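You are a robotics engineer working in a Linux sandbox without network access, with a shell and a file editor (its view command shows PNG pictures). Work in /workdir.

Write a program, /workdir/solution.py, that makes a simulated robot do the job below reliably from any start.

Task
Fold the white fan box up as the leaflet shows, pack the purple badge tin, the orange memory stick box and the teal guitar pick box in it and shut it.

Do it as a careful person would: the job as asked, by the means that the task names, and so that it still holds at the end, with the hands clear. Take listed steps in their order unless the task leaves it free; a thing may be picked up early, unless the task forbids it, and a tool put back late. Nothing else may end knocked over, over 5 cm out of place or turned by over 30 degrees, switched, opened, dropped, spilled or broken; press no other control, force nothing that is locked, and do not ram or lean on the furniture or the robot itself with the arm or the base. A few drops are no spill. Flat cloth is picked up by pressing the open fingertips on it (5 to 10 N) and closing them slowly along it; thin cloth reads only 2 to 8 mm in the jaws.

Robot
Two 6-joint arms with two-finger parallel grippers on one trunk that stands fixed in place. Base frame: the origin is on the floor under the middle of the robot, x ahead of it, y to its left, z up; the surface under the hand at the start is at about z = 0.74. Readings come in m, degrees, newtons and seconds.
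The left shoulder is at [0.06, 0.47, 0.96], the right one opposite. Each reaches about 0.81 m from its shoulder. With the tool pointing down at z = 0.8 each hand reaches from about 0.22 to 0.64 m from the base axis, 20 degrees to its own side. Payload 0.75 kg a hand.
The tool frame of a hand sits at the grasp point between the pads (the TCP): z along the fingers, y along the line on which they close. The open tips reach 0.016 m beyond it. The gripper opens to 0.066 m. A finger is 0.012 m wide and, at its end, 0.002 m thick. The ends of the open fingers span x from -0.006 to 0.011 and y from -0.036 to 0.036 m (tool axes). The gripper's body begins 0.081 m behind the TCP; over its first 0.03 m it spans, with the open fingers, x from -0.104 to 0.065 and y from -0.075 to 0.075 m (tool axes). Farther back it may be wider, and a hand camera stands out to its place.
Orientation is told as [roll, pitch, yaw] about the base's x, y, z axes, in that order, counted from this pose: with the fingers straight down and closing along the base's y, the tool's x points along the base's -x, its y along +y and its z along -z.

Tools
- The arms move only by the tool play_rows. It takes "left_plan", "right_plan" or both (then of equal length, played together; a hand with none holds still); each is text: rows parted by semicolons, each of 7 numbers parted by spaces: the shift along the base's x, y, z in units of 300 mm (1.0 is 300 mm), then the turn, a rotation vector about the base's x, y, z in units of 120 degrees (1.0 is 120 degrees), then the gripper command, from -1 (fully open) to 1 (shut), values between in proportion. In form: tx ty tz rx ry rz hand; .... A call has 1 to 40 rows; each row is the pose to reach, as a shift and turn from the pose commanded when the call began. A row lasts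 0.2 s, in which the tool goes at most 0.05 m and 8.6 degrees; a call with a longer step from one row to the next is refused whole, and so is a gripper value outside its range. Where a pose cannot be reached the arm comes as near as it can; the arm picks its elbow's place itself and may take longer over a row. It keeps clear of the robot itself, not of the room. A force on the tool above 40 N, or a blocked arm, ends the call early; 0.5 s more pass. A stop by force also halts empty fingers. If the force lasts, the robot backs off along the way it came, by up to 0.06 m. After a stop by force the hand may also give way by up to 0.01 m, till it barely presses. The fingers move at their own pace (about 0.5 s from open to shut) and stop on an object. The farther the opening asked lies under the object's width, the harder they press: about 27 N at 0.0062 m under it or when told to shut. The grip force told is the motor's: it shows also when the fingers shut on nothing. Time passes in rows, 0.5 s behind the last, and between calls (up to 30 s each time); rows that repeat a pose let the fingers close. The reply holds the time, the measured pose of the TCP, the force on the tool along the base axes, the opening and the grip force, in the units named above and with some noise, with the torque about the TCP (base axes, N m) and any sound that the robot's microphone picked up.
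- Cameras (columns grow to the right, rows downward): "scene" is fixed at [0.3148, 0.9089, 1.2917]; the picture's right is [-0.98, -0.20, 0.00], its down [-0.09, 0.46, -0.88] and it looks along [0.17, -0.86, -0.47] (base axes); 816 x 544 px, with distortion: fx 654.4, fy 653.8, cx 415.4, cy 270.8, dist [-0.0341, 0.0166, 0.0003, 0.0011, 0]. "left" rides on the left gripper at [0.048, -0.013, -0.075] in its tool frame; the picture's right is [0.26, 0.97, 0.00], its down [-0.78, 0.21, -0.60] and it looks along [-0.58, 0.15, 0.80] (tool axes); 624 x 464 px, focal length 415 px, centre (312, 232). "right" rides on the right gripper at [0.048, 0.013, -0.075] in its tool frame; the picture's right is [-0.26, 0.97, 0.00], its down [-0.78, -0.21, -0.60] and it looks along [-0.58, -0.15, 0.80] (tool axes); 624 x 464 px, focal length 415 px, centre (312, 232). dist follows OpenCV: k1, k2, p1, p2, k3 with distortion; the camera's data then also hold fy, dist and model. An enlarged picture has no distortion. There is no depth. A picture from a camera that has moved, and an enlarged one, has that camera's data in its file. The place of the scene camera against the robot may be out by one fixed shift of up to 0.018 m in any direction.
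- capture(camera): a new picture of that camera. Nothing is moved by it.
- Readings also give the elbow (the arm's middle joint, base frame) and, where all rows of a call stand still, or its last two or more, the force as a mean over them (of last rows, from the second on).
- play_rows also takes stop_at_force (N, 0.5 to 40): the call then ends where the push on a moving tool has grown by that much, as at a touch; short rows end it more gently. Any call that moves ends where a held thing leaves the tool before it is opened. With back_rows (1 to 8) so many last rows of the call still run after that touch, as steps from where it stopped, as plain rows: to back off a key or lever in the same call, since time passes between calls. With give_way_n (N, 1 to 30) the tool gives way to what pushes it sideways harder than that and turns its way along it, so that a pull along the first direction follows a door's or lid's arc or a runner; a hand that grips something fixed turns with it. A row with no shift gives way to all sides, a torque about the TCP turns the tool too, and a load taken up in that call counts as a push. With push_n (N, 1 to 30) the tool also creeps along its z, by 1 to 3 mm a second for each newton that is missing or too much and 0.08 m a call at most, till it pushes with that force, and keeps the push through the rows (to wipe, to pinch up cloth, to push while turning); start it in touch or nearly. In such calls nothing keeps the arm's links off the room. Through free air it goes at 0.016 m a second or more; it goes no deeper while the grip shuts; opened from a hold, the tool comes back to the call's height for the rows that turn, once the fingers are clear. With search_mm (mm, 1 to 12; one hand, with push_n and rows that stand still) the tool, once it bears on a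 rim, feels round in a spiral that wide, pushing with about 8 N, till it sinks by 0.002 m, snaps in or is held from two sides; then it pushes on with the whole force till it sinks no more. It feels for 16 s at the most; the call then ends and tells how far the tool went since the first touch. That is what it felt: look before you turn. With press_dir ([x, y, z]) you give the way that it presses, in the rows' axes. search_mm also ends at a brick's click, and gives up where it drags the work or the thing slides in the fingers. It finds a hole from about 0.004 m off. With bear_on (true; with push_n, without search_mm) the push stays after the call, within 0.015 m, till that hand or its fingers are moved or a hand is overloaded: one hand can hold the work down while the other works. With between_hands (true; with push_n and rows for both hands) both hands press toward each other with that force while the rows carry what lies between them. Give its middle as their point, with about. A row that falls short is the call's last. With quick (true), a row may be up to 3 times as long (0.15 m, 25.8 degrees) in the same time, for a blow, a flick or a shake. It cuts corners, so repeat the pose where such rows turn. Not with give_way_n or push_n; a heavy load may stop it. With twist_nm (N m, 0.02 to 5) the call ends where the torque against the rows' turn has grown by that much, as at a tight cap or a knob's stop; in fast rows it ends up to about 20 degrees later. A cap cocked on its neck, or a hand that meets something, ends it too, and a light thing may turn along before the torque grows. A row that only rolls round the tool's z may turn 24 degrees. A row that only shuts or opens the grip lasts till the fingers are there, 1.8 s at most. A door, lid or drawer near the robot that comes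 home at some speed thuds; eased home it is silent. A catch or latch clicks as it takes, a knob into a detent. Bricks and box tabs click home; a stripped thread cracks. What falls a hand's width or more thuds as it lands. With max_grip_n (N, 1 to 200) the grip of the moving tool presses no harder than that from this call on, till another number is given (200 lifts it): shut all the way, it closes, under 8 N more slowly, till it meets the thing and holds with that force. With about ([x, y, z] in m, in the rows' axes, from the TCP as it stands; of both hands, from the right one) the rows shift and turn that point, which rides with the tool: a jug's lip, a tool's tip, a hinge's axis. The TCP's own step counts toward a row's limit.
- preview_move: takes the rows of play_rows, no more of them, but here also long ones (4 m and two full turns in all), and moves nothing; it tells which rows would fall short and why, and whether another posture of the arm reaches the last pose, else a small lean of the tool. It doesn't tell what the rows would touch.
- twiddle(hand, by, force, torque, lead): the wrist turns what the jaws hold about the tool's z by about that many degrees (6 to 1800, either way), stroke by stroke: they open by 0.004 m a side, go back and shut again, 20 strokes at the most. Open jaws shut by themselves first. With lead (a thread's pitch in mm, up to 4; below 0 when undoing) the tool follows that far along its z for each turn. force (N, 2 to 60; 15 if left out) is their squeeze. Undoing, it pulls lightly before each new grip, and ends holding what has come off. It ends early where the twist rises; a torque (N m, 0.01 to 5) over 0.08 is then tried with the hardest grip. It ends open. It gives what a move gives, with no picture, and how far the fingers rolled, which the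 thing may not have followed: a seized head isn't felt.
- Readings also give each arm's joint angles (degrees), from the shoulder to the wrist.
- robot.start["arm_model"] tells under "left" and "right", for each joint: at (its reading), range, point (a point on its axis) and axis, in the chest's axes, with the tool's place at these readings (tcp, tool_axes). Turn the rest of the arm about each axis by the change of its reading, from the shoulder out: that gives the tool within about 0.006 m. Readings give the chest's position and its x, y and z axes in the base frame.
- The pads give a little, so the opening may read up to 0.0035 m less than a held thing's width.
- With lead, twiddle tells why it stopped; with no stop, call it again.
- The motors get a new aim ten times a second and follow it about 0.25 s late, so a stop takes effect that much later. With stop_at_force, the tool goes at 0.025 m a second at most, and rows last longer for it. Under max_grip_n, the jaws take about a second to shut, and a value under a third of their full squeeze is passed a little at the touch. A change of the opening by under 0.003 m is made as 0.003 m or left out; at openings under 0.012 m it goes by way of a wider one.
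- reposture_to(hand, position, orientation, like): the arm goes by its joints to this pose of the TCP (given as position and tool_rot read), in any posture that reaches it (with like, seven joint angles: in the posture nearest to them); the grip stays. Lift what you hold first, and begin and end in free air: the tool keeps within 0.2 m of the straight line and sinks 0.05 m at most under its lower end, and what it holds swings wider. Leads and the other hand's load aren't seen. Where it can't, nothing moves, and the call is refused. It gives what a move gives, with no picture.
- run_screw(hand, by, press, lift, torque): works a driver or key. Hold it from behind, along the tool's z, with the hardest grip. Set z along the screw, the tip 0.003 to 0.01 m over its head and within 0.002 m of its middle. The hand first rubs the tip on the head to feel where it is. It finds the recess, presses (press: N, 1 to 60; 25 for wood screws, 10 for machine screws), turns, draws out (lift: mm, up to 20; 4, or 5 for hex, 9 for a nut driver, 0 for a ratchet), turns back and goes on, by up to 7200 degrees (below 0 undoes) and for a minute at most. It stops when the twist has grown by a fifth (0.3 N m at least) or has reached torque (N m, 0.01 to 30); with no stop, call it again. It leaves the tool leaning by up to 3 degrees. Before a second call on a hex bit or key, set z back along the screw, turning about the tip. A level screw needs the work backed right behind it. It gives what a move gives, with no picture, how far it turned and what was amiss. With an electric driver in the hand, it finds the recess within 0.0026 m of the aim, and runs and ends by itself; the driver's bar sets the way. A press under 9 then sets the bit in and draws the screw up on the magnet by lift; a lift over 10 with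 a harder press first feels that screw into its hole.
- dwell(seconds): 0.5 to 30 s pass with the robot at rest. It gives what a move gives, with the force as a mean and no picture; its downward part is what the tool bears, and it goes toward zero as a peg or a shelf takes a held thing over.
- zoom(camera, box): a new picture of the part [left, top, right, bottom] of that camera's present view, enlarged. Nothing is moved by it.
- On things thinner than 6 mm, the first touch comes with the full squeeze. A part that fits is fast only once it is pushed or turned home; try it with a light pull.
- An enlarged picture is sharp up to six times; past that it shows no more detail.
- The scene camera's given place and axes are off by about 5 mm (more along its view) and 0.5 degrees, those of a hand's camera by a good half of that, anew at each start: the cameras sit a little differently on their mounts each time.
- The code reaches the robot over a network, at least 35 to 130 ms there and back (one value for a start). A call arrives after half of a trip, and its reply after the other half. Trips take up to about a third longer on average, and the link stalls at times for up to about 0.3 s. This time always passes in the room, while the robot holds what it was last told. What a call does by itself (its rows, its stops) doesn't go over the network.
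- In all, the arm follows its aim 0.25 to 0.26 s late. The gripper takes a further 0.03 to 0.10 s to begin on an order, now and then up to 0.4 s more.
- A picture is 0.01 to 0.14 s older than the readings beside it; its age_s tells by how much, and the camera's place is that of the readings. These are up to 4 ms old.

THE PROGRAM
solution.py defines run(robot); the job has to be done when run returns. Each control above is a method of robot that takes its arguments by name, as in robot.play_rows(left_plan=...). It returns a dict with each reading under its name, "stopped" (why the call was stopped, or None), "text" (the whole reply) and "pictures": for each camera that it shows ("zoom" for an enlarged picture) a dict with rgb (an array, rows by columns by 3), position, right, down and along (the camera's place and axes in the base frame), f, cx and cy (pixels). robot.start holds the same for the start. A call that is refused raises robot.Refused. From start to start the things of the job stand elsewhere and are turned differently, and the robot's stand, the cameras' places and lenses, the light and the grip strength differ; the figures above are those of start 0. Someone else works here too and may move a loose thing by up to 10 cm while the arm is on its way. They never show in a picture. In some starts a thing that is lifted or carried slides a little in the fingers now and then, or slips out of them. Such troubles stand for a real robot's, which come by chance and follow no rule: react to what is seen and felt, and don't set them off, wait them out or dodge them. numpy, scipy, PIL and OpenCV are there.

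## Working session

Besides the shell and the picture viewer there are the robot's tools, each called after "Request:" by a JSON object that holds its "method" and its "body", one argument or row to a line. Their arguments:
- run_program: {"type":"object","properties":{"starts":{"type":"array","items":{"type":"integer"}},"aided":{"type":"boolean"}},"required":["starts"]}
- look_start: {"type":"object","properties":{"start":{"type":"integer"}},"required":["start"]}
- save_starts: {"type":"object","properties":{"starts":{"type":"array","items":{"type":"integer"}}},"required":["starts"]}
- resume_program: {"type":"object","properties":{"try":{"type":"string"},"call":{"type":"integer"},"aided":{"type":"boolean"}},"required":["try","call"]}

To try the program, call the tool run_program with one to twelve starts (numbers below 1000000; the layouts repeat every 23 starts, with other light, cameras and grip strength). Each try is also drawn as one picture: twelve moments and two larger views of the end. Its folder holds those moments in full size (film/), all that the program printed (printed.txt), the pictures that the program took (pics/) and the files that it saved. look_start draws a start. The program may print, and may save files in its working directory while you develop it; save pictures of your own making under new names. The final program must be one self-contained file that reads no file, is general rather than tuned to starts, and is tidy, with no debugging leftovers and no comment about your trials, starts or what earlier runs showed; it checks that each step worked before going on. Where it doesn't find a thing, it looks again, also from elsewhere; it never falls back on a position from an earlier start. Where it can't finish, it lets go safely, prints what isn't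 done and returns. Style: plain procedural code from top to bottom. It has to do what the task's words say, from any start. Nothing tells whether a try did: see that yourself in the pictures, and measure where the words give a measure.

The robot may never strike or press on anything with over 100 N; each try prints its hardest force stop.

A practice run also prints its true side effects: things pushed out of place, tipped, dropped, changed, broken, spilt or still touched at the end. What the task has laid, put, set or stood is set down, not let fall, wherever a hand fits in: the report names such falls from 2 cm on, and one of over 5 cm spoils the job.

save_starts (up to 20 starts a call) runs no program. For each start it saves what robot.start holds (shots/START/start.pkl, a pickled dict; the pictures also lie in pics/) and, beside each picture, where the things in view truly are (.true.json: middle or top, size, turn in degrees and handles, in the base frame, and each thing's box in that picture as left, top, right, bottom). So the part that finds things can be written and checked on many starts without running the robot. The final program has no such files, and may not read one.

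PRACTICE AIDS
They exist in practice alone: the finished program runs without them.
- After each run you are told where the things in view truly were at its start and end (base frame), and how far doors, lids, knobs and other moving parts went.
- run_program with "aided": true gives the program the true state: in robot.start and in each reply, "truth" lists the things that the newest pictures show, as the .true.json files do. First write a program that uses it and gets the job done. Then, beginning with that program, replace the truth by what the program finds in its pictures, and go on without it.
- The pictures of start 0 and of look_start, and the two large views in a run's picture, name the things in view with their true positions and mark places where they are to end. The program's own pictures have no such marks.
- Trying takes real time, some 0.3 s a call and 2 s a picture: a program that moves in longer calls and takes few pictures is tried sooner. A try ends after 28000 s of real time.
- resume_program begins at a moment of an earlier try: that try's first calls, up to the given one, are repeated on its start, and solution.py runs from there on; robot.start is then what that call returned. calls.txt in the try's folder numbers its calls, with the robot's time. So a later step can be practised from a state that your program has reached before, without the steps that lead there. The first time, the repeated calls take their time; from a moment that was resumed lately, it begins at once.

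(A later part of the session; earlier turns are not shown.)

```bash
cd /workdir; cat src/b_card.py; cat src/z_dev.py; cat dev/m2.py
```

```text
# ---------------------------------------------------------------- the box as a model
# Box frame: origin on the table under the middle of the floor panel, u to the box's right,
# v towards the lid, z up. Outlines are those of the flat blank, in mm.
THICK = 0.003


def make_panels():
    """name: (parent, hinge point, hinge axis, outline, indices of the outline's creased sides)"""
    def both(points):
        return points + [(-u, v) for u, v in points[::-1]]
    panels = {
        'floor': (None, (0, 0), (1, 0), both([(86.5, -69), (86.5, 69)]), (0, 1, 2, 3)),
        'front': ('floor', (0, -69), (-1, 0), both([(86.9, -114), (86.9, -69)]), (1, 3)),
        'top': ('front', (0, -114), (-1, 0), both([(83.9, -121), (83.9, -114)]), (1, 3)),
        'inner': ('top', (0, -121), (-1, 0), both([(81, -164.3), (83.9, -121)]), (1,)),
        'back': ('floor', (0, 69), (1, 0), both([(86.9, 69), (86.9, 114.2)]), (1, 3)),
        'lid': ('back', (0, 114.2), (1, 0), both([(82.8, 114.2), (82.8, 242.3)]), (0, 1, 2, 3)),
        'tuck': ('lid', (0, 242.3), (1, 0), both([(77.4, 242.3), (65.7, 278.7)]), (3,))}
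    side = [(86.5, -66.4), (131.7, -66.4), (131.7, 66.4), (86.5, 66.4)]
    front_ear = [(89.5, -124.6), (119.8, -124.6), (129.8, -104.2), (129.8, -65.8), (89.5, -65.8)]
    back_ear = [(89.5, 118.1), (119.8, 118.1), (129.8, 98), (129.8, 65.8), (89.5, 65.8)]
    tab = [(30, -164.3), (32, -167.3), (63, -167.3), (65, -164.3)]
    wing = [(82.8, 119.9), (91.8, 122.4), (103.8, 133.2), (119.2, 159.7), (119.2, 221), (82.8, 235.1)]
    for name, s in (('L', -1), ('R', 1)):
        panels['side' + name] = ('floor', (s * 86.5, 0), (0, -s), [(s * u, v) for u, v in side], (0, 2, 3))
        panels['front_ear' + name] = ('side' + name, (0, -65.8), (-1, 0), [(s * u, v) for u, v in front_ear], (3,))
        panels['back_ear' + name] = ('side' + name, (0, 65.8), (1, 0), [(s * u, v) for u, v in back_ear], (3,))
        panels['wing' + name] = ('lid', (s * 82.3, 0), (0, -s), [(s * u, v) for u, v in wing], (5,))
        panels['tab' + name] = ('inner', (0, -164.3), (-1, 0), [(s * u, v) for u, v in tab], (3,))
    return panels


PANELS = make_panels()


def panel_poses(angles):
    """Pose of every panel (flat coordinates to box frame) for these crease angles."""
    out = {}
    for name, (parent, point, axis, _, _) in PANELS.items():
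        p = np.r_[np.array(point) / 1000, THICK / 2]
        R = rot(np.r_[axis, 0], angles.get(name, 0.0))
        out[name] = (out[parent] if parent else np.eye(4)) @ pose(p - R @ p, R)
    return out


def prism(outline):
    """Half-spaces (n, c) with n.x <= c of a panel: its cut sides, then its upper and lower face."""
    a = np.array(outline, float) / 1000
    e = np.roll(a, -1, 0) - a
    n = np.column_stack([e[:, 1], -e[:, 0]]) / np.linalg.norm(e, axis=1)[:, None]
    n *= np.sign(((a - a.mean(0)) * n).sum(1))[:, None]
    return (np.vstack([np.column_stack([n, 0 * n[:, 0]]), UP, -UP]), np.r_[(n * a).sum(1), THICK, 0.0])


def cast(eye, rays, normals, offsets):
    """Where rays enter a convex body: distance (inf for a miss) and index of the face."""
    along = rays @ normals.T
    with np.errstate(divide='ignore', invalid='ignore'):
        t = (offsets - normals @ eye) / along
    enter = np.where(along < 0, t, -np.inf)
    near, far = enter.max(1), np.where(along > 0, t, np.inf).min(1)
    return np.where((near < far) & (near > 0), near, np.inf), enter.argmax(1)


def finger_points(gap, s):
    """Corners of one finger in the tool frame; s is the side it is on."""
    rings = ((.016, .0065, 0, .002), (-.034, .025, .004, .024), (-.049, .030, .006, .028), (-.085, .022, .007, .028))
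    return np.array([(x * w + .0025 - .002 * s, s * (gap / 2 + y), z)
                     for z, w, y0, y1 in rings for x in (-1, 1) for y in (y0, y1)])


def camera_pose(pic):
    return pose(pic['position'], exp(log(np.column_stack([pic['right'], pic['down'], pic['along']]))))


def project(pic, C, X):
    """Pixels and depths of points X for a camera at pose C."""
    q = (X - C[:3, 3]) @ C[:3, :3]
    z = np.maximum(q[:, 2], 1e-4)
    return np.column_stack([q[:, 0] / z * pic['f'] + pic['cx'], q[:, 1] / z * pic['f'] + pic['cy']]), q[:, 2]


def pixel_rays(pic, C, px):
    return np.column_stack([(px - [pic['cx'], pic['cy']]) / pic['f'], np.ones(len(px))]) @ C[:3, :3].T


def edge_samples(spacing=.004):
    """Points along the panels' rims on both faces: panel, point, direction, side index, face height."""
    out = []
    for i, (_, _, _, outline, _) in enumerate(PANELS.values()):
        a = np.array(outline, float) / 1000
        for k in range(len(a)):
            e = a[(k + 1) % len(a)] - a[k]
            n = max(1, int(np.linalg.norm(e) / spacing))
            for t in (np.arange(n) + .5) / n:
                out += [np.r_[i, a[k] + e * t, z, e / np.linalg.norm(e), 0, k] for z in (0, THICK)]
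    return np.array(out)


def what_is_seen(poses, eye, rays):
    """For each ray the depth, the panel hit (-1: none) and whether it is hit on a cut side."""
    depth, panel, cut = np.full(len(rays), np.inf), np.full(len(rays), -1), np.zeros(len(rays), bool)
    for i, (name, (_, _, _, outline, creases)) in enumerate(PANELS.items()):
        T = poses[name]
        t, face = cast(T[:3, :3].T @ (eye - T[:3, 3]), rays @ T[:3, :3], *prism(outline))
        nearer = t < depth
        depth[nearer], panel[nearer] = t[nearer], i
        cut[nearer] = ((face < len(outline)) & ~np.isin(face, creases))[nearer]
    return depth, panel, cut


def visible_edges(pic, C, angles, samples):
    """The model's rim points that show as card against a cut edge (kind 0) or against the table (kind 1)."""
    poses = panel_poses(angles)
    T = np.array(list(poses.values()))[samples[:, 0].astype(int)]
    X = np.einsum('nij,nj->ni', T[:, :3, :3], samples[:, 1:4]) + T[:, :3, 3]
    px, z = project(pic, C, X)
    tangent = project(pic, C, X + 1e-4 * np.einsum('nij,nj->ni', T[:, :3, :3], samples[:, 4:7]))[0] - px
    normal = tangent[:, ::-1] * [1, -1] / (np.linalg.norm(tangent, axis=1)[:, None] + 1e-12)
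    h, w = pic['rgb'].shape[:2]
    keep = (z > .02) & (px[:, 0] > 3) & (px[:, 0] < w - 4) & (px[:, 1] > 3) & (px[:, 1] < h - 4)
    samples, X, px, z, normal = samples[keep], X[keep], px[keep], z[keep], normal[keep]
    da, pa, ca = what_is_seen(poses, C[:3, 3], pixel_rays(pic, C, px + 1.3 * normal))
    db, pb, cb = what_is_seen(poses, C[:3, 3], pixel_rays(pic, C, px - 1.3 * normal))
    white_a, white_b = (pa >= 0) & ~ca, (pb >= 0) & ~cb
    own = ((pa == samples[:, 0]) | (pb == samples[:, 0])) & (np.minimum(da, db) > z - .004)
    edge = what_is_seen(poses, C[:3, 3], pixel_rays(pic, C, px))[0] > z - .0012
    keep = own & edge & (white_a != white_b)
    normal[white_a] *= -1
    kind = np.where(ca | cb, 0, 1)
    return samples[keep], normal[keep], kind[keep]


def channels(pic):
    """Log brightness, greenness and brownness of a picture, kept with it."""
    if 'channels' not in pic:
        rgb = cv2.GaussianBlur(pic['rgb'].astype(np.float32), (0, 0), .7)
        green, brown = (np.log(rgb + 12) @ np.float32(w) for w in ([-.5, 1, -.5], [1, 0, -1]))
        pic['channels'] = np.log(rgb.mean(2) + 25), green, brown
    return pic['channels']


def profiles(image, px, normal, s):
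    """The image's values at distances s along each normal."""
    at = (px[:, None] + s[None, :, None] * normal[:, None]).astype(np.float32)
    return cv2.remap(image, at[..., 0], at[..., 1], cv2.INTER_LINEAR, borderMode=cv2.BORDER_REPLICATE)


def edge_response(pic, px, normal, kind, reach):
    """How much each place along the normals looks like the expected edge (0 to about 1)."""
    s = np.arange(-reach - 2, reach + 2.01, .5)
    light, green, brown, hidden = (profiles(image, px, normal, s) for image in (*channels(pic), pic['hidden']))
    darker, greener, browner = (c[:, 8:] - c[:, :-8] for c in (-light, green, brown))
    dark_step, green_step, brown_step = (c[:, 5:-3] - c[:, 3:-5] for c in (-light, green, brown))
    cut = kind[:, None] == 0
    fine = np.where(cut, np.maximum(dark_step, 1.5 * brown_step), 2.5 * green_step + .5 * dark_step)
    strength = np.where(cut, np.maximum(darker / .7, (browner - .05) / .25),
                        np.maximum(greener / .13, (darker - .5) / .7))
    strength = np.clip(strength, 0, 1) * (hidden[:, 4:-4] < .01) * np.clip((.125 - green[:, :-8]) / .06, 0, 1)
    return strength, fine, s[4:-4]


def find_edges(pic, px, normal, kind, reach):
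    """Offset along each normal of the best edge nearby, and its strength."""
    strength, fine, s = edge_response(pic, px, normal, kind, reach)
    peak = np.zeros(fine.shape, bool)
    peak[:, 1:-1] = (fine[:, 1:-1] >= fine[:, :-2]) & (fine[:, 1:-1] > fine[:, 2:])
    score = strength * peak * np.exp(-.5 * (s / (.8 * reach)) ** 2) * np.sqrt(np.clip(fine / .3, 0, 1))
    k = np.clip(score.argmax(1), 1, len(s) - 2)
    i = np.arange(len(k))
    a, b, c = fine[i, k - 1], fine[i, k], fine[i, k + 1]
    return s[k] + .25 * np.clip((a - c) / np.minimum(a - 2 * b + c, -1e-6), -1, 1), strength[i, k] * (score[i, k] > .05)


def model_points(samples, angles):
    T = np.array(list(panel_poses(angles).values()))[samples[:, 0].astype(int)]
    return np.einsum('nij,nj->ni', T[:, :3, :3], samples[:, 1:4]) + T[:, :3, 3]


# ---------------------------------------------------------------- fitting the model to pictures

BOX = {'pose': None, 'angles': dict.fromkeys(PANELS, 0.0)}
SAMPLES = edge_samples()
SLACK = np.array([.0007] * 3 + [.0025] * 3)  # how far a single picture's camera may be from where it is reckoned
SEEN = {'scene': np.zeros(6), 'left': np.zeros(6), 'right': np.zeros(6)}


def shifted(x):
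    return pose(x[:3], exp(x[3:]))


def square(size):
    return np.ones((size, size), np.uint8)


def hide_body(mask, pic, C, points):
    """Mark the convex hull of these points, as far as it lies ahead of the camera."""
    local = apply(inv(C), points)
    ahead, behind = local[local[:, 2] > .01], local[local[:, 2] <= .01]
    if len(ahead) and len(behind):
        t = (ahead[:, None, 2] - .01) / (ahead[:, None, 2] - behind[None, :, 2])
        ahead = np.vstack([ahead, (ahead[:, None] + t[..., None] * (behind[None] - ahead[:, None])).reshape(-1, 3)])
    if len(ahead) > 2:
        cv2.fillConvexPoly(mask, cv2.convexHull(project(pic, np.eye(4), ahead)[0].astype(np.int32)), 1)


def corners(x, y, z):
    return np.array([(a, b, c) for a in x for b in y for c in z], float)


def arm_bodies(h, q, gap):
    """The arm as clouds of points whose hulls cover it: two fingers, then the rest."""
    T, _, points = chain(h, q)
    hand = [finger_points(gap, -1), finger_points(gap, 1), corners((-.03, .03), (-.075, .075), (-.11, -.081)),
            corners((.03, .067), (-.027, .027), (-.105, -.07)), corners((-.106, 0), (-.025, .025), (-.15, -.1)),
            corners((-.035, .035), (-.03, .03), (-.22, -.1))]
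    cube = corners(*[(-.03, .03)] * 3)
    return [apply(T, b) for b in hand] + [np.vstack([points[a] + cube, points[b] + cube]) for a, b in ((4, 2), (2, 0))]


def view_pose(view, offset=None, mount=None):
    """Where the camera of a picture truly was."""
    cam = view['camera']
    mount = SEEN[cam] if mount is None else mount
    if cam == 'scene':
        return camera_pose(view) @ shifted(mount)
    return fk(cam, view['q'] + (ARM[cam]['offset'] if offset is None else offset)) @ view['mount'] @ shifted(mount)


def as_view(pic, cam):
    """A picture with what is needed to place it, and with the robot's own parts marked."""
    view = dict(pic, camera=cam, trim=np.eye(4), slack=1)
    if cam != 'scene':
        view['q'] = read_joints(cam)
        view['mount'] = inv(fk(cam, view['q'])) @ camera_pose(pic)
    C, mask = view_pose(view), np.zeros(pic['rgb'].shape[:2], np.uint8)
    for h in HANDS:
        load = [apply(tool(h), points) for points in ARM[h]['load']]
        for body in arm_bodies(h, joints(h), opening(h))[:2 if h == cam else None] + load:
            hide_body(mask, view, C, body)
    black = (cv2.GaussianBlur(pic['rgb'].max(2), (0, 0), 1) < 70).astype(np.uint8)
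    black = cv2.morphologyEx(black, cv2.MORPH_OPEN, square(17)) & cv2.dilate(mask, square(61))
    view['hidden'] = cv2.dilate(mask | black, square(13)).astype(np.float32)
    keep_view(view)  # DEV
    return view


def look(cam):
    return as_view(STATE['robot'].capture(camera=cam)['pictures'][cam], cam)


def look_from_afar(centre, radius):
    """An enlarged picture of the scene camera around a point."""
    pic = STATE['scene']
    (at,), (depth,) = project(pic, camera_pose(pic) @ shifted(SEEN['scene']), np.array([centre]))
    size = np.array(pic['rgb'].shape[1::-1])
    half = np.minimum(np.array([1, size[1] / size[0]]) * max(radius / depth * pic['f'], size[0] / 12), size / 2)
    at = np.clip(at, half, size - half)
    box = [int(x) for x in np.r_[at - half, at + half]]
    return as_view(STATE['robot'].zoom(camera='scene', box=box)['pictures']['zoom'], 'scene')


def borne_by(creases):
    """Which of the rim points move with these creases."""
    moving = set(creases)
    for name, (parent, *_) in PANELS.items():
        if parent in moving:
            moving.add(name)
    return np.array([name in moving for name in PANELS])[SAMPLES[:, 0].astype(int)]


def fit(views, spread, reaches, leave_out=()):
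    """Fit the box to the edges in these pictures. spread names what may change, and by about how much:
    'box' (6 numbers), creases (degrees), a camera's mount or an arm's joint offsets. Returns the share of
    the expected edge points that was found, and how many were expected."""
    blocks, sigma = {}, []
    for key, s in list(spread.items()) + [(i, SLACK * view['slack']) for i, view in enumerate(views)]:
        s = np.atleast_1d(s)
        blocks[key] = np.arange(len(sigma), len(sigma) + len(s))
        sigma += list(s)
    sigma = np.array(sigma, float)
    x = np.zeros(len(sigma))

    def part(x, key, size=6):
        return x[blocks[key]] if key in blocks else np.zeros(size)

    def angles_of(x):
        return {name: BOX['angles'].get(name, 0.0) + part(x, name, 1)[0] for name in PANELS}

    def eye(x, i):
        cam = views[i]['camera']
        offset = None if cam == 'scene' else ARM[cam]['offset'] + part(x, cam + ' joints')
        C = view_pose(views[i], offset, SEEN[cam] + part(x, cam))
        return inv(BOX['pose'] @ shifted(part(x, 'box'))) @ C @ views[i]['trim'] @ shifted(part(x, i))

    creases = [k for k in blocks if k in PANELS]
    for reach in reaches:
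        H, g = np.eye(len(x)), -x / sigma
        found = wanted = 0
        angles = angles_of(x)
        for i, view in enumerate(views):
            C = eye(x, i)
            samples, normal, kind = visible_edges(view, C, angles, SAMPLES[~borne_by(leave_out)])
            X = model_points(samples, angles)
            px, depth = project(view, C, X)
            free = view['hidden'][px[:, 1].astype(int), px[:, 0].astype(int)] == 0
            if free.sum() < 3:
                continue
            samples, normal, kind, X, px, depth = (a[free] for a in (samples, normal, kind, X, px, depth))
            per_mm = view['f'] / depth / 1000
            span = np.clip(reach * np.median(per_mm), 2.5, 130)
            d, strength = find_edges(view, px, normal, kind, np.round(span))
            wanted += len(samples)
            found += ((strength > .4) & (np.abs(d) < np.maximum(1.5, per_mm))).sum()
            J = np.zeros((len(d), len(x)))
            for key in [k for k in ('box', view['camera'], view['camera'] + ' joints', i) if k in blocks] + creases:
                for j in blocks[key]:
                    y = x.copy()
                    y[j] += sigma[j] * 1e-3
                    if key in PANELS:
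                        moved, _ = project(view, C, model_points(samples, angles_of(y)))
                    else:
                        moved, _ = project(view, eye(y, i), X)
                    J[:, j] = ((moved - px) * normal).sum(1) * 1e3
            weight = (strength > .4) / (1 + (4 * d / span) ** 2) / (span / 2) ** 2
            H += J.T @ (J * weight[:, None])
            g += J.T @ (weight * d)
        x += sigma * np.linalg.solve(H, g)
    BOX['angles'] = angles_of(x)
    BOX['pose'] = BOX['pose'] @ shifted(part(x, 'box'))
    for cam in SEEN:
        SEEN[cam] = SEEN[cam] + part(x, cam)
    for h in HANDS:
        ARM[h]['offset'] = ARM[h]['offset'] + part(x, h + ' joints')
        ARM[h]['q'] = ARM[h]['q'] + part(x, h + ' joints')
    for i, view in enumerate(views):
        view['trim'] = view['trim'] @ shifted(part(x, i))
    return found / max(wanted, 1), wanted


def agreement(views, angles, samples):
    """How well the pictures bear out these rim points: each edge found counts for, each one missed against."""
    total = 0.0
    for view in views:
        C = inv(BOX['pose']) @ view_pose(view) @ view['trim']
        seen, normal, kind = visible_edges(view, C, angles, samples)
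        px, depth = project(view, C, model_points(seen, angles))
        free = view['hidden'][px[:, 1].astype(int), px[:, 0].astype(int)] == 0
        if free.any():
            reach = np.round(max(.002 * view['f'] / np.median(depth), 2.5))
            d, strength = find_edges(view, px[free], normal[free], kind[free], reach)
            total += (np.minimum(strength / .6, 1) * (1 - .5 * (d / reach) ** 2) - .25).sum()
    return total


def sweep(views, name, low, high):
    """Set a crease to the angle between low and high that fits the pictures best. Returns how well it fits."""
    angles = np.arange(low, high + 1, 2.5)
    scores = [agreement(views, {**BOX['angles'], name: a}, SAMPLES[borne_by([name])]) for a in angles]
    BOX['angles'][name] = angles[np.argmax(scores)]
    return max(scores)


def likeliest(views, options):
    """Set the creases to those of several sets of angles that fit the pictures best."""
    scores = [agreement(views, {**BOX['angles'], **angles}, SAMPLES[borne_by(angles)]) for angles in options]
    BOX['angles'].update(options[np.argmax(scores)])
    compare('  lk %.0f first %.0f last %.0f' % (max(scores), scores[0], max(scores[len(scores) // 4:])), options[0])  # DEV


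def card_likeness(view):
    """Per pixel, from -1 to 1 and with a border of 0: how much it looks like card that lies, like card that stands
    (which may be in deep shade) and like the table."""
    rgb = cv2.blur(np.log(view['rgb'].astype(np.float32) + 12), (3, 3))
    green = np.clip((rgb @ np.float32([-.5, 1, -.5]) - .04) / .04, 0, 1)
    shade = np.median(rgb[..., 1][(green > .5) & (view['hidden'] == 0)]) - rgb[..., 1]
    plain = np.ptp(rgb, axis=2) < .36
    card = (1 - green) * plain * (rgb[..., 1] > np.log(70)) * np.where(shade < .1, 1, .75)
    maps = 2 * card - 1, np.maximum(2 * card - 1, np.clip(6 * (shade - .35), -1, .4)), .5 * green - card
    return np.pad(maps * (view['hidden'] == 0), ((0, 0), (1, 1), (1, 1)))


def surface(eye):
    """Points that a camera at eye sees of the model and the table around it, and which look each should have."""
    grid = np.mgrid[-.26:.26:.013, -.28:.4:.013, :1].transpose(1, 2, 3, 0)[:, :, 0]
    rays, poses = grid.reshape(-1, 3) - eye, panel_poses(BOX['angles'])
    depth, panel, _ = what_is_seen(poses, eye, rays)
    covered = panel >= 0
    keep = cv2.dilate(covered.reshape(grid.shape[:2]).astype(np.uint8), square(5)).ravel() > 0
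    stands = np.array([abs(T[2, 2]) < .8 for T in poses.values()])
    return (eye + rays * np.where(covered, depth, 1)[:, None])[keep], np.where(covered, stands[panel], 2)[keep]


def search(view, reach, turn):
    """Shift and turn the model, by this much at most, to where it best covers white card with green table around."""
    looks = card_likeness(view)
    for reach, step, turn, turn_step in ((reach, .012, turn, 5), (.021, .003, min(turn, 6), 1.5)):
        C = inv(BOX['pose']) @ view_pose(view)
        steps = np.arange(-reach, reach + step / 2, step)
        shifts = np.array([(x, y, 0) for x in steps for y in steps])
        best = -np.inf, None
        for yaw in np.arange(-turn, turn + .1, turn_step):
            points, which = surface(rot(UP, -yaw) @ C[:3, 3])
            px = project(view, C, (shifts[:, None] + points @ rot(UP, yaw).T).reshape(-1, 3))[0]
            px = np.clip(px + 1.5, 0, np.array(looks.shape[:0:-1]) - 1).astype(int).reshape(len(shifts), -1, 2)
            score = looks[which, px[..., 1], px[..., 0]].mean(1)
            if score.max() > best[0]:
                best = score.max(), pose(shifts[score.argmax()], rot(UP, yaw))
        BOX['pose'] = BOX['pose'] @ best[1]
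import pickle,re
np.set_printoptions(precision=2,suppress=True,linewidth=200)
VIEWS=[];LOG=[];LAST={};CALLS=[]
def save_log():pickle.dump((LOG,ARM),open('log.pkl','wb'));pickle.dump(CALLS,open('calls.pkl','wb'))
NAMES={'left side':'sideL','right side':'sideR','left front ear':'front_earL','right front ear':'front_earR','left back ear':'back_earL','right back ear':'back_earR','front wall':'front','wall top':'top','inner wall':'inner','back wall':'back','lid':'lid','left lid wing':'wingL','right lid wing':'wingR'}
SHORT={'sideL':'sL','sideR':'sR','front_earL':'feL','front_earR':'feR','back_earL':'beL','back_earR':'beR','front':'F','top':'T','inner':'I','back':'B','lid':'Lid','wingL':'wL','wingR':'wR','tuck':'tk'}
def true_state(tr=None):
    tr=tr or STATE['reply'].get('truth') or [];B=None;a={};tilt=0
    for t in tr:
        if t['name']=='white fan box':B=pose(t['centre'][:2]+[t['centre'][2]-.0015],rot(UP,t['yaw']));tilt=t['tilt']
        elif 'now' in t and t['name'].startswith('white fan box'):a[NAMES.get(t['name'][14:],'tuck')]=t['now']
    return B,a,tilt
def fmt(a):return ' '.join('%s=%.0f'%(SHORT[k],a[k]) for k in SHORT if k in a)
def yaw_of(B):return np.degrees(np.arctan2(B[1,0],B[0,0]))
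def say(tag='',h=None,off=(0,0,TIP)):
    B,a,tilt=true_state();r=STATE['reply']
    s='%s t%.0f'%(tag,r['time_s'])
    if B is not None and not h:s+=' box %.0f %.0f %.0f%s %s'%(B[0,3]*1000,B[1,3]*1000,yaw_of(B),' tilt %s'%tilt if tilt else '',fmt({k:x for k,x in a.items() if abs(x-LAST.get(k,0))>1.1}));LAST.update({k:x for k,x in a.items() if abs(x-LAST.get(k,0))>1.1})
    if h:s+=' '+fmt({k:x for k,x in a.items() if abs(x-BOX['angles'].get(k,0))>4 and (k in('back','lid','tuck') or BOX['angles']['tuck']<5)})
    if h and B is not None:s+=' @%s%s'%((apply(inv(BOX['pose']),B[:3,3])[:2]*1000).round(),' TILT %s'%tilt if tilt else '')
    if h:s+=' | tip %s err %s F %s gap %.0f/%.0fN'%((apply(inv(BOX['pose'])@tool(h),off)*1000).round(),(inv(BOX['pose'])[:3,:3]@(apply(tool(h),off)-apply(aim(h),off))*1000).round(),(BOX['pose'][:3,:3].T@force(h)).round(0),opening(h)*1000,r[h+'_grip_force'])
    s=re.sub(r'\[ +','[',re.sub(r'\. *','  ',s) if 0 else re.sub(r' +',' ',re.sub(r'\.(?!\d)','',s)))
    print(s)
def ncall():return STATE['robot']._n-1+STATE.get('n0',0)
def save(name='state'):
    STATE['nsaved']=ncall()
    STATE['scene']={**STATE['scene'],'rgb':np.zeros(STATE['scene']['rgb'].shape,'u1')}
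    pickle.dump((ARM,BOX,SEEN,{k:v for k,v in STATE.items() if k not in('robot','reply')}),open(name+'.pkl','wb'))
    print('SAVED',name,'call',ncall())
def save_views():
    pickle.dump((VIEWS,ARM,SEEN,BOX),open('views.pkl','wb'))
def keep_view(w):
    VIEWS.append(({k:v for k,v in w.items() if k not in('channels','rgb')}|{'hidden':cv2.imencode('.png',w['hidden'].astype('u1'))[1],'call':(ncall(),STATE['robot']._n-1),'seen':dict(SEEN)},dict(BOX['angles']),BOX['pose'],STATE['reply'].get('truth')))
def load(robot,blob):
    import base64,zlib
    a,b,s,st=pickle.loads(zlib.decompress(base64.b64decode(blob)))
    for h in HANDS:ARM[h].update(a[h])
    for h in HANDS:ARM[h].setdefault('push',np.zeros(3));ARM[h].setdefault('load',[])
    STATE['clicked']=False
    STATE['ledge']=(np.array([1.,0,0]),.82)
    BOX.update(b);SEEN.update(s);STATE.update(st);STATE.update(robot=robot,reply=robot.start,n0=st.get('nsaved',38))
def overlay(view,name=None):
    C=inv(BOX['pose'])@view_pose(view);im=view['rgb'][...,::-1].copy();im[view['hidden']>0]//=2
    sm,n,kind=visible_edges(view,C,BOX['angles'],SAMPLES);px,_=project(view,C,model_points(sm,BOX['angles']))
    for p,k in zip(px,kind):cv2.circle(im,tuple((p*16).astype(int)),18,(0,0,255) if k else (255,255,0),-1,cv2.LINE_AA,4)
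    if name:cv2.imwrite('o_%03d_%s.png'%(ncall(),name),im)
    return im
def snap(r=.2,v=0):return look_from_afar(apply(BOX['pose'],[0,v,.04]),r)
def compare(tag,names=()):
    B,a,tilt=true_state();s=tag+' '+fmt({k:BOX['angles'][k] for k in names})
    if B is not None:
        e=inv(B)@BOX['pose'];s+=' |pe %.0f %.0f %.1f'%(e[0,3]*1000,e[1,3]*1000,yaw_of(e))
        bad={k:x for k,x in a.items() if abs(x-BOX['angles'][k])>2.5}
        if bad:s+=' TRUE '+' '.join('%s=%.0f(%.0f)'%(SHORT[k],x,BOX['angles'][k]) for k,x in bad.items())
    print(s)
def run(robot):
    if BLOB:load(robot,BLOB)
    else:set_up(robot)
    import sys,traceback
    out=sys.stdout;sys.stdout=open('log.txt','w',buffering=1)
    try:main(robot)
    except Exception:traceback.print_exc(file=sys.stdout)
    finally:
        save();save_views();save_log();sys.stdout.close();sys.stdout=out
        L=open('log.txt').read().split('\n')[:-2]
        print('\n'.join(l[:170] for l in (L[-STATE['tail']:] if STATE.get('tail') else [l for l in L if l.startswith(('Stopped','The box is'))] or L[-6:])))

def body_gap(ql,qr,gl=.03,gr=.03):
    from scipy.spatial import cKDTree
    def cloud(h,q,g):
        out=[];rng=np.random.default_rng(0)
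        for b in arm_bodies(h,q,g):
            i=rng.integers(0,len(b),(600,3));w=rng.dirichlet([.4]*3,600);out.append(np.vstack([b,(b[i]*w[...,None]).sum(1)]))
        return np.vstack(out)
    return cKDTree(cloud('left',ql,gl)).query(cloud('right',qr,gr))[0].min()

def rewind(n,hs=('left',)):
    STATE['n0']=n
    for h in hs:ARM[h].update(q=joints(h),sent=read_pose(h),lost=True,push=np.zeros(3),gap=opening(h))
def trace(tag,h,side,names=('front','top','inner'),frame=None):
    B,a,tilt=true_state();F=frame if frame is not None else crease_frame('front')
    p=apply(inv(F)@tool(h),[0,-side*opening(h)/2,TIP])*1000;f=F[:3,:3].T@force(h)
    print(tag,' '.join('%s=%.0f'%(SHORT[k],a[k]) for k in names if k in a),'tip %.1f %.1f lean %.0f gap %.1f/%.0f F %.0f %.0f'%(p[0],p[2],np.degrees(np.arcsin((inv(F)@tool(h))[0,2])),opening(h)*1000,STATE['reply'][h+'_grip_force'],f[0],f[2]))
def good_error(name,T):
    t=[t for t in STATE['reply'].get('truth') or [] if t['name'].endswith(name)]
    print(name[:5],(T[:3,3]*1000).round(),*([((T[:2,3]-t[0]['centre'][:2])*1000).round(),'%.0f'%((yaw_of(T)-t[0]['yaw']+90)%180-90)] if t else []))
def tr(tag):
    B,a,_=true_state();F=crease_frame('front',ROLL_LINE);h='left'
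    p=apply(inv(F)@tool(h),[0,-opening(h)/2,TIP])[::2];f=F[:3,:3].T@force(h)
    e=p-apply(inv(F)@aim(h),[0,-opening(h)/2,TIP])[::2]
    A=[a.get(k,np.nan) for k in('front','top','inner')];d=sum(A)
    sh=apply(inv(BOX['pose']),B[:3,3])[1]-STATE.setdefault('sh0',apply(inv(BOX['pose']),B[:3,3])[1])
    r=p-roof_point(*A,0)+[sh,0]
    print(tag,'%.0f %.0f %.0f'%tuple(A),'ear %.0f %.0f'%(a.get('front_earL',0),a.get('front_earR',0)),'sh %.0f tip'%(sh*1000),(p*1000).round(),'e',(e*1000).round(),'lever %.0f off %.0f'%(1000*r@[cos(d),sin(d)],1000*r@[sin(d),-cos(d)]),'F',f[::2].round(),'gap %.0f/%.0f'%(opening(h)*1000,STATE['reply']['left_grip_force']))
def roll_plan(L=.015):
    rest = np.array([BOX['angles'][k] for k in ('front', 'top', 'inner')])
    upright = np.array([87, rest[1] + 12, rest[2] + 9])
    tips = [roof_point(*(rest + (upright - rest) * [t, t ** .3, t ** .3]), L) for t in np.linspace(0, 1, 8)]
    raising = [(x, z, -40, .028) for x, z in [tips[0] + [.01, .01]] + tips]
    pts=[(*roof_point(87,t,i,L),lean) for t,i,lean in((50,58,-39),(58,64,-37),(64,72,-33))]+[(-.018, .036, -24),(-.0185, .03, -14), (-.02, .024, -4), (-.021, .018, 5)]
    rolling = [(x, z, lean, (THICK / 2 + .001 - x) / cos(lean)) for x, z, lean in pts]
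    return raising, rolling
def main(robot):
    STATE['tail']=34
    keep_hold()
    h, raising, rolling = 'left', *roll_plan()
    x, z, lean, gap = raising[0]
    frame = crease_frame('front', ROLL_LINE)
    stages = [(x + .015, z + .04, lean, gap)] + (raising + rolling)[::2]
    _, q = choose(h, [[frame @ across(*s, 1) for s in stages]])
    travel(h, q, gap)
    refresh(h)
    frame = crease_frame('front', ROLL_LINE)
    raising, rolling = ([(across(*s, 1), s[3]) for s in steps] for steps in roll_plan())
    follow(h, frame, raising[:1], max_grip_n=200)
    print();tr('0')
    for steps, inwards, down in ((raising[1:3], 2, 2),(raising[3:6], 2, 2),(raising[6:], 2, 2), *[([r],1,6) for r in rolling[:3]],*[([r],1,2) for r in rolling[3:]]):
        done = follow(h, frame, steps, push=-inwards * frame[:3, 0] - down * UP)
        tr('r')
        if not done:return
    closing = np.r_[np.linspace(.022, .006, 8), 0, 0]
    follow(h, frame, [(across(.002, .02, 2, max(gap, .01), 1, 1), gap) for gap in closing])
    tr('shut')
```

```bash
cd /workdir; cat src/c_cal.py src/e_goods.py
```

```text
# ---------------------------------------------------------------- looking

ON_TABLE = np.array([1, 1, .01, .002, .002, 6])
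MOUNT_DOUBT = [.003] * 3 + [.005] * 3
TABLE_DEPTH = .67  # from the table's near edge to the foot of the ledge
OVERHANG = .055  # how far the ledge's top juts out


def place(x, y, yaw):
    return pose([x, y, TABLE - .0005], rot(UP, yaw))


def find_ledge():
    """Find the table as a green strip in the scene camera's picture; the ledge runs along its far side."""
    pic = dict(STATE['scene'])
    grid = np.mgrid[-.1:1.2:.01, -.5:1:.01, TABLE:1].reshape(3, -1).T
    px = project(pic, camera_pose(pic), grid)[0].round().astype(int)
    seen = ((px >= 0) & (px < pic['rgb'].shape[1::-1])).all(1)
    grid, (column, row) = grid[seen], px[seen].T
    tint = np.column_stack([c[row, column] for c in channels(pic)[1:]])
    bare = colours(pic)['table'][row, column] & (np.linalg.norm(grid - [.5, .25, TABLE], axis=1) < .25)
    if not bare.any():
        raise Stuck('the table was not found')
    votes = (np.linalg.norm(tint - np.median(tint[bare], axis=0), axis=1) < .1) - .4
    rated = []
    for towards in range(-60, 61, 2):
        depth = grid @ [cos(towards), sin(towards), 0]
        for far in np.arange(.7, 1.1, .01):
            rated.append((votes[(depth < far) & (depth > far - TABLE_DEPTH)].sum(), towards, far))
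    _, towards, far = max(rated)
    print('ledge', towards, far)  # DEV
    STATE['ledge'] = np.array([cos(towards), sin(towards), 0]), far - OVERHANG


def off_ledge(points):
    """How far these points keep in front of the ledge."""
    normal, offset = STATE['ledge']
    return np.min(offset - points @ normal)


def station(x, y, yaw, hand=(0, 0)):
    """The box's pose at a working place. It is swung round the left shoulder if the hand, which gets as far as
    this u, v, would meet the ledge."""
    options = [turn_about(shoulder('left'), UP, -turn) @ place(x, y, yaw) for turn in range(25)]
    return next((T for T in options if off_ledge(apply(T, [*hand, 0])) > .025), options[-1])


def park(h):
    rest = pose([.3, .35, 1.05] if h == 'left' else [.33, -.35, 1.17], rot([0, 1, 0], -15) @ DOWN)
    travel(h, postures(h, rest)[0], OPEN)


def viewing_posture(h, target, distance, tilt, towards, spin):
    """Joint angles with which the hand's camera looks at a point from this far, tilted towards a heading."""
    R = rot([-sin(towards), cos(towards), 0], -tilt) @ rot(UP, spin) @ DOWN
    ray = unit([-.45, .1 if h == 'left' else -.1, .9])
    T = pose(target - R @ (np.array([.048, 0, -.075]) + ray * distance), R)
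    if T[2, 3] < TABLE + .09 or (R @ ray)[2] > -.6:
        return None
    return next((q for q in postures(h, T) if q[4] > 0 and abs(q[3]) < 80 and joint_room(h, q) > 5
                 and off_bar(h, q) > .03 and off_ledge(np.vstack(arm_bodies(h, q, OPEN))) > 0), None)


def overview(h, target, distance=.27, aside=0):
    """A picture from above a point, taken with the hand's wrist turned as little as possible, or by aside."""
    towards = heading(target - shoulder(h))
    for tilt in (0, 15, 30, 45):
        options = [viewing_posture(h, target, distance, tilt, towards, spin) for spin in range(0, 360, 15)]
        options = [q for q in options if q is not None]
        if options:
            travel(h, min(options, key=lambda q: np.abs(q - ARM[h]['q'] - [0, 0, 0, 0, 0, aside]).sum()), OPEN)
            return look(h)
    raise Stuck('the %s camera gets no view' % h)


def find_blank():
    """Search the table for the flat blank: with the scene camera, and failing that with the left hand's."""
    for spot in (None, (.42, .2), (.42, .4), (.42, 0)):
        BOX.update(pose=place(*(spot or (.42, .2)), 0), angles=dict.fromkeys(PANELS, 0.0))
        view = look_from_afar(BOX['pose'][:3, 3], .55) if spot is None else overview('left', BOX['pose'][:3, 3], .42)
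        view['slack'] = 12
        search(view, .27, 180)
        share, expected = fit([view], {'box': ON_TABLE * .01}, (20, 14, 10, 6, 4, 2, 1.5))
        print('blank', spot, expected, share)  # DEV
        if share > .6 and expected > 120:
            return
    raise Stuck('the flat box was not found')


def calibration_postures(h, area, count):
    """Very different postures in which the hand's camera sees this stretch of the blank."""
    rng = np.random.default_rng(1)
    options = [viewing_posture(h, apply(BOX['pose'], [rng.uniform(-.06, .06), rng.uniform(*area), 0]),
                               rng.uniform(.22, .36), rng.uniform(0, 45), rng.uniform(0, 360), rng.uniform(0, 360))
               for _ in range(600)]
    options = [q for q in options if q is not None]
    if len(options) < count:
        raise Stuck('the %s camera gets no view' % h)
    chosen = [min(options, key=lambda q: np.abs(q - ARM[h]['q']).sum())]
    weights = [2, 1, 1, 1.5, 1.5, .7]
    while len(chosen) < count:
        chosen.append(max(options, key=lambda q: min(np.linalg.norm((q - c) * weights) for c in chosen)))
    return chosen


def calibrate(h, area, count=8):
    """Look at the card from several postures and work out the arm's joint offsets and its camera's place.
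    The first joint's offset does not show in this way."""
    chosen, believed, views = calibration_postures(h, area, count), BOX['pose'], []
    while chosen:
        with suppress(Stuck):
            travel(h, chosen.pop(int(np.argmin([np.abs(q - ARM[h]['q']).max() for q in chosen]))), OPEN, .08)
            views.append(look(h))
    doubt = np.array([.01, .8, .8, 2.5, 1.5, 2])
    rng = np.random.default_rng(0)
    for attempt in range(12):
        offset = rng.normal(size=6) * doubt * (attempt > 0)
        ARM[h].update(q=ARM[h]['q'] - ARM[h]['offset'] + offset, offset=offset)
        SEEN[h], BOX['pose'] = np.zeros(6), believed
        fit([dict(view) for view in views], {'box': ON_TABLE * .02, h + ' joints': 1.5 * doubt},
            (70, 60, 50, 40, 30, 22, 16, 12, 8))
        share, _ = fit([dict(view) for view in views], {'box': ON_TABLE * .005, h + ' joints': doubt, h: MOUNT_DOUBT},
                       (8, 5, 3, 2, 1.5, 1, 1))
        print(h, '%.2f' % share, ARM[h]['offset'], SEEN[h] * 1000)  # DEV
        if share > .62 - .01 * attempt:
            return
    BOX['pose'] = believed
    raise Moved


def calibrate_right():
    """Calibrate the right arm on the lid, then set both arms' first joints so that they see it in the same place."""
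    seen = {'left': BOX['pose']}
    calibrate('right', (.1, .24), 7)
    seen['right'], BOX['pose'] = BOX['pose'], seen['left']
    lid = corners((-.06, .06), (.07, .2), (0,))

    def turned(h, degrees):
        return turn_about(apply(ARM[h]['chest'], ARM[h]['point'][0]), UP, degrees)

    def misfit(x):
        left, right = (apply(turned(h, a) @ seen[h], lid) for h, a in zip(HANDS, x))
        return np.r_[(left - right)[:, :2].ravel() / .004, x / 1.5]
    x = least_squares(misfit, [0, 0]).x
    print('waists', x, '%.1f' % np.abs(misfit(x)).max())  # DEV
    if np.abs(misfit(x)).max() > 2.7:
        raise Moved
    for h, a in zip(HANDS, x):
        change = np.r_[a * ARM[h]['axis'][0][2], np.zeros(5)]
        ARM[h].update(offset=ARM[h]['offset'] + change, q=ARM[h]['q'] + change)
    C = camera_pose(STATE['scene'])
    mount = inv(C) @ turned('left', x[0]) @ C @ shifted(SEEN['scene'])
    SEEN['scene'], BOX['pose'] = np.r_[mount[:3, 3], log(mount[:3, :3])], turned('left', x[0]) @ BOX['pose']


def calibrate_scene():
    """Work out how the scene camera sits, from the blank whose place is known."""
    known = BOX['pose']
    view = look_from_afar(apply(known, [0, .05, 0]), .32)
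    search(view, .07, 5)
    SEEN['scene'] = np.r_[camera_pose(view)[:3, :3].T @ (known[:3, 3] - BOX['pose'][:3, 3]), 0, 0, 0]
    BOX['pose'] = known
    share, _ = fit([view], {'scene': [.03] * 3 + [.01] * 3}, (20, 14, 10, 6, 4, 2, 1.5, 1))  # DEV+
    print('scene %.2f' % share, SEEN['scene'] * 1000)  # DEV


def match(views, searched, turn, leave_out, shape):
    """Fit the place of a box with these crease angles to the pictures, if need be after searching one of them, without
    changing the model. Returns the share of the edges found, the fitted model and the trimmed pictures."""
    before, views = dict(BOX), [dict(view) for view in views]
    BOX['angles'] = {**BOX['angles'], **shape}
    if searched is not None:
        search(views[searched], .14, turn)
    fit(views, {'box': ON_TABLE * .008}, (14, 10, 6), leave_out)
    share, expected = fit(views, {'box': ON_TABLE * .004, **bent_creases(leave_out)}, (5, 4, 2.5, 1.5), leave_out)
    after = dict(BOX)
    BOX.update(before)
    return share * min(expected / 60, 1), after, views


def bent_creases(but):
    return {name: 1.5 for name, angle in BOX['angles'].items() if angle and name not in but}


def sight(target, leave_out, aside=0, shapes=({},)):
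    """Find the box's place, in whichever of these shapes it is, with the left hand's camera and the scene camera.
    Returns their pictures."""
    misses = 0
    for _ in range(6):
        centre = apply(BOX['pose'], target)
        views = [dict(overview('left', centre, .27 + .04 * misses, aside + 70 * (misses > 1)), slack=2),
                 dict(look_from_afar(centre, .36 if misses else .24), slack=5)]
        for view in views:
            channels(view)
        matches = [max((match(views, None, 0, leave_out, shape) for shape in shapes), key=lambda m: m[0])]
        if matches[0][0] < .72 or apart(matches[0][1]['pose'], BOX['pose'])[0] > .006:
            matches += [match(views, i, 180 if misses else 45, leave_out, shape) for i in (0, 1) for shape in shapes]
        share, model, views = max(matches, key=lambda m: m[0])
        print('  mt', *['%.2f/%.0f' % (m[0], 1000 * apart(m[1]['pose'], BOX['pose'])[0]) for m in matches], end='')  # DEV
        if share > (.3 if misses and apart(model['pose'], BOX['pose'])[0] < .012 else .5):
            BOX.update(model)
            if np.linalg.norm(apply(BOX['pose'], target) - centre) < .04:
                return views
        else:
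            print(' LOST')  # DEV
            misses += 1
    raise Stuck('the box was lost from sight')


def survey(guesses=(), u=0.0, v=0.0):
    """Look at the box around u, v and bring the model up to date. guesses lists the creases that may have changed, each
    with its least and greatest angle. One that is not found there is sought more widely, from another side too."""
    names, views = [name for name, _, _ in guesses], []
    BOX['angles'].update({name: (low + high) / 2 for name, low, high in guesses})
    for aside, wider in ((0, 0), (70, 25)):
        views += sight([u, v, .02], names, aside)
        scores = [sweep(views, name, low - wider, high + wider / 2) for name, low, high in guesses]
        if min(scores, default=99) > 10:
            break
    share, _ = fit(views, {'box': ON_TABLE * .002, **bent_creases(names), **dict.fromkeys(names, 3)}, (3, 2, 1.5, 1))  # DEV+
    BOX['last survey'] = [(name, BOX['angles'][name] - 20, BOX['angles'][name] + 20) for name in names], u, v
    compare(' sv %.2f %s' % (share, np.round(scores)), names)  # DEV
    return views


def refresh(h, least=.45):
    """Take the box's place from the hand's camera, close up."""
    before = BOX['pose']
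    share, expected = fit([look(h)], {'box': ON_TABLE * .004}, (8, 5, 3, 2, 1))
    print('r%.2f/%.0f' % (share, 1000 * apart(before, BOX['pose'])[0]), end=' ')  # DEV
    if share < least and expected > 25:
        BOX['pose'] = before
        if not BOX.get('confirmed'):
            raise Moved


# ---------------------------------------------------------------- the goods
# A good's frame: origin in the middle of its underside, x along its length.

GOODS = {'badge tin': (.05, .05, .018), 'memory stick box': (.07, .032, .017), 'pick box': (.052, .038, .017)}
BOARD = .009
# Each good's place u, v in the box, the fingers' heading there (0: closing along v) and the grasps' turns that suit it
SLOTS = {'badge tin': (-.027, -.012, 90, range(0, 360, 30)), 'memory stick box': (0, .039, 0, (0, 180)),
         'pick box': (.032, -.012, 90, (0, 180))}


def solid(name):
    """Corner points of a good."""
    length, width, height = GOODS[name]
    if length == width:
        return np.array([(width / 2 * cos(a), width / 2 * sin(a), z) for a in range(0, 360, 10) for z in (0, height)])
    return corners((-length / 2, length / 2), (-width / 2, width / 2), (0, height))


def colours(view, vivid=1.0):
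    """Masks of what has the colour of each good, at least this vividly, and of the board and the table."""
    r, g, b = np.log(cv2.GaussianBlur(view['rgb'].astype(np.float32), (0, 0), 1) + 12).transpose(2, 0, 1)
    red, blue = r - g, b - g
    return {'badge tin': (blue > .27 * vivid) & (blue > red + .05 * vivid),
            'memory stick box': (red > np.clip(-.5 * blue, .55 * vivid, .55)) & (blue < -.2 * vivid) & (r > 4.3),
            'pick box': (red < -.38 * vivid) & (np.abs(blue) < .17),
            'board': (red > .1) & (blue < -.05),
            'table': (red > -.42) & (red + blue < -.12) & (red < .05) & (blue > -.45)}


def on_plane(view, px, z):
    C = view_pose(view)
    rays = pixel_rays(view, C, np.asarray(px, float))
    return C[:3, 3] + rays * ((z - C[2, 3]) / np.minimum(rays[:, 2], -.05))[:, None]


def fit_outline(view, name, px, z):
    """Pose of a good, resting at height z, whose outline matches the hull of these pixels; and the misfit in mm.
    Its sides may be too dark to show their colour."""
    C = view_pose(view)
    ways = np.array([(cos(a), sin(a)) for a in range(0, 360, 10)])
    extreme = px[(px @ ways.T).argmax(0)]
    blocked = cv2.dilate(np.pad(view['hidden'][1:-1, 1:-1], 1, constant_values=1), square(7))
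    whole = blocked[extreme[:, 1], extreme[:, 0]] == 0
    middle = on_plane(view, [extreme.mean(0)], z + .012)[0]
    per_mm = view['f'] / project(view, C, middle[None])[1][0] / 1000

    def at(x):
        return pose([middle[0] + x[0] / 1000, middle[1] + x[1] / 1000, z], rot(UP, x[2]))

    def misfit(x):
        model = project(view, C, apply(at(x), solid(name)))[0] @ ways.T
        seen, top, sides = (extreme * ways).sum(1) + .5, model[1::2].max(0), model.max(0)
        return np.r_[(np.maximum(seen - sides, 0) + whole * np.minimum(seen - top, 0)) / per_mm, x[:2] * .02]
    fits = [least_squares(misfit, [0, 0, yaw], loss='soft_l1', max_nfev=25) for yaw in (1, 46, 91, 136)]
    best = min(fits, key=lambda r: r.cost)
    return at(best.x), np.sqrt((best.fun ** 2).sum() / whole.sum()) if whole.mean() > .4 else np.inf


def candidates(view, name, vivid):
    """For the largest patches of a good's colour: the good's pose if it is that patch, and the misfit."""
    masks = colours(view, vivid)
    mask = cv2.morphologyEx((masks[name] & (view['hidden'] == 0)).astype(np.uint8), cv2.MORPH_OPEN, square(2))
    reach = int(.012 * view['f'] / (view_pose(view)[2, 3] - TABLE - .02))
    _, labels, stats, _ = cv2.connectedComponentsWithStats(cv2.dilate(mask, square(reach)))
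    for label in 1 + np.argsort(-stats[1:, cv2.CC_STAT_AREA])[:4]:
        px = np.argwhere((labels == label) & (mask > 0))[:, ::-1]
        x, y, _ = on_plane(view, [px.mean(0)], TABLE + .02)[0]
        if len(px) < 150 or not (.2 < x < .8 and abs(y) < .7):
            continue
        hull = cv2.fillConvexPoly(np.zeros_like(mask), cv2.convexHull(px.astype(np.int32)), 1)
        around = (cv2.dilate(hull, square(2 * reach)) > hull) & (view['hidden'] == 0)
        on_board = masks['board'][around].sum() > .5 * around.sum()
        yield fit_outline(view, name, px, TABLE + (THICK if on_card([x, y, TABLE]) else BOARD * on_board))


def locate(view, name, near, within=.03):
    """The pose of a good in this picture, or None. Bright light pales its colour, so paler patches are tried too,
    but these have to fit its outline more closely and to lie near the place given."""
    best, least = None, 4
    for vivid, doubt in ((1, 1), (.8, 1.6), (.62, 2)):
        for T, misfit in candidates(view, name, vivid):
            print('m%.1f' % misfit, end=' ')  # DEV
            if misfit * doubt < least and (vivid == 1 or np.linalg.norm(T[:2, 3] - near) < within):
                best, least = T, misfit * doubt
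            if least < 1.5:
                return best
    return best


def on_card(point):
    u, v, _ = apply(inv(BOX['pose']), point)
    return abs(u) < .085 and -.06 < v < .27


def find_good(name, last=None):
    """Look for a good where it was last seen, then over the rest of the table."""
    spots = [(.42, -.13), (.4, .1), (.42, -.28), (.37, .33), (.55, -.1), (.55, .15), (.33, -.1)]
    looks = ([] if last is None else [(last[:2, 3], .25, .04)]) + [(spot, .34, 0) for spot in spots]
    for aside, wider in ((0, 0), (70, .13)):
        for spot, distance, within in looks:
            h = 'left' if spot[1] > .05 else 'right'
            make_way(h)
            T = locate(overview(h, np.r_[spot, TABLE + .01], distance, aside), name, spot, within + wider)
            if T is not None:
                good_error(name, T)  # DEV
                return T
    raise Stuck('the %s was not found' % name)


def make_way(h):
    """Park the other hand, if it is near the middle."""
    other = HANDS[h == 'left']
    if abs(aim(other)[1, 3]) < .33 or aim(other)[2, 3] < .95:
        park(other)


def grasp(turn, tilt, sway=0):
    """Tool pose in a good's frame; at turn 0 the fingers close across its width."""
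    R = rot(UP, turn) @ rot([1, 0, 0], sway) @ rot([0, 1, 0], tilt) @ DOWN
    return pose([0, 0, .0055 + .004 * abs(sin(tilt)) + .01 * abs(sin(sway))] - R @ [.0025, 0, TIP], R)


def easiest(h, options):
    """Of a dict of tool poses, the joint room and key of the one that the arm takes most easily."""
    rated = [(min(joint_room(h, q), joint_room(h, ik(h, lifted(T, .07), q)), 15), np.abs(q - ARM[h]['q']).max(), key)
             for key, T in options.items() for q in postures(h, T) if q[4] > 0]
    return max(rated, default=(-99, 0, None), key=lambda r: r[0] - r[1] / 60)[::2]


def plan_packing(name, T):
    """The left hand's grasp of a good and the tool pose, in the box frame, in which it sets it down; or None."""
    u, v, closing, turns = SLOTS[name]
    room, turn = easiest('left', {turn: T @ grasp(turn, 0) for turn in turns})
    slots = {spin: pose([u, v, THICK]) @ grasp(spin, 0) for spin in (closing, closing + 180)}
    _, spin = easiest('left', {spin: BOX['pose'] @ S for spin, S in slots.items()})
    return (grasp(turn, 0), slots[spin]) if room > 3 else None


def free_spot():
    """A bare spot of the table that both hands reach."""
    make_way('left')
    view = overview('left', np.array([.34, .09, TABLE]), .33)
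    bare = np.pad(colours(view)['table'] & (view['hidden'] == 0), 1)
    disc = np.array([(r * cos(a), r * sin(a), 0) for r in (.012, .028, .046) for a in range(0, 360, 12)])
    spots = [np.array([x, y, TABLE]) for x in np.arange(.3, .41, .02) for y in np.arange(0, .2, .015)]
    for spot in sorted(spots, key=lambda p: np.linalg.norm(p - shoulder('right'))):
        px, _ = project(view, view_pose(view), spot + disc)
        px = np.clip(px + 1.5, 0, np.array(bare.shape[::-1]) - 1).astype(int)
        if np.hypot(*(spot - shoulder('left'))[:2]) < .53 and bare[px[:, 1], px[:, 0]].mean() > .97:
            return spot
    raise Stuck('there is no bare spot between the hands')


def plan_relay(name, T, spot):
    """The hand and grasp that take a good from where it lies, and the tool pose in which they set it on this spot."""
    length, width, _ = GOODS[name]
    turns = range(0, 360, 30 if length == width else 90 if length < .055 else 180)
    for sway, steepest in ((0, 25), (0, 33), (8, 33), (15, 33), (15, 41)):
        rated = []
        for h in HANDS:
            for tilt in (t for t in (0, 15, -15, 25, -25, 33, -33, 41, -41) if abs(t) <= steepest):
                goals = {spin: pose(spot) @ grasp(spin, tilt) for spin in range(0, 360, 20)}
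                here, turn = easiest(h, {(turn, s): T @ grasp(turn, tilt, s) for turn in turns for s in {sway, -sway}})
                there, spin = easiest(h, goals)
                if min(here, there) > 2:
                    rated.append((min(here, there) - abs(tilt), h, grasp(turn[0], tilt, turn[1]), goals[spin]))
        if rated:
            return max(rated, key=lambda r: r[0])[1:]
    raise Stuck('the %s is out of reach' % name)


def take(h, name, T, G):
    """Look at a good again from close by and pick it up with this grasp. False if the hand is empty."""
    make_way(h)
    travel(h, choose(h, [[T @ G @ pose([0, 0, -.06]), T @ G]])[1], OPEN, .06)
    seen = locate(look(h), name, T[:2, 3])
    for aside in (.035, -.035):
        if seen is None:
            with suppress(Stuck):
                move(h, [T @ G @ pose([.02, aside, -.12])])
                seen = locate(look(h), name, T[:2, 3])
    if seen is None or apart(seen, T)[0] > .03:
        return False
    good_error(name, seen)  # DEV
    length, width, _ = GOODS[name]
    turn = (heading((inv(T) @ seen)[:, 0]) + 90) % 180 - 90
    if abs(turn) > 25 and length != width:
        return False
    T = pose(seen[:3, 3], T[:3, :3] @ rot(UP, turn * (length != width)))
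    across_it = length if abs(G[0, 1]) > .7 else width
    move(h, [T @ G @ pose([0, 0, -back]) for back in (.05, .035, .018, 0)], min(across_it + .022, OPEN), step=.012)
    settle(h, .0015)
    move(h, [T @ G] * 7, 0, max_grip_n=10)
    say('took %s' % name, h)  # DEV
    if abs(opening(h) + .001 - across_it) > .006 or STATE['reply'][h + '_grip_force'] < 3:
        release(h)
        return False
    ARM[h].update(load=[apply(inv(G), solid(name) * [1.15, 1.15, 1])], taken=T @ G)
    move(h, [lifted(T @ G, .02), lifted(T @ G, .06)], step=.015)
    return True


def release(h):
    move(h, [aim(h)] * 3, min(opening(h) + .009, OPEN))
    move(h, [aim(h) @ pose([0, 0, -.025]), lifted(aim(h), .07)], step=.015)
    ARM[h]['load'] = []


def go_over(h, T):
    travel(h, choose(h, [[lifted(T, .06), T]])[1], clear=.06)


def set_down(h, T):
    """Lower what the hand holds, if it is still there, until the tool is at this pose, and let go."""
    if opening(h) > .02:
        move(h, [lifted(T, .02), lifted(T, .005)], step=.012)
        settle(h, .0015)
        move(h, [T] * 3, push=-1.5 * UP)
        say('set', h)  # DEV
    release(h)


def put_back(h):
    go_over(h, ARM[h]['taken'])
    set_down(h, ARM[h]['taken'])


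def is_packed(name, T):
    u, v, _ = apply(inv(BOX['pose']) @ T, solid(name)).T
    return np.abs(u).max() < .068 and v.min() > -.047 and v.max() < .063
```

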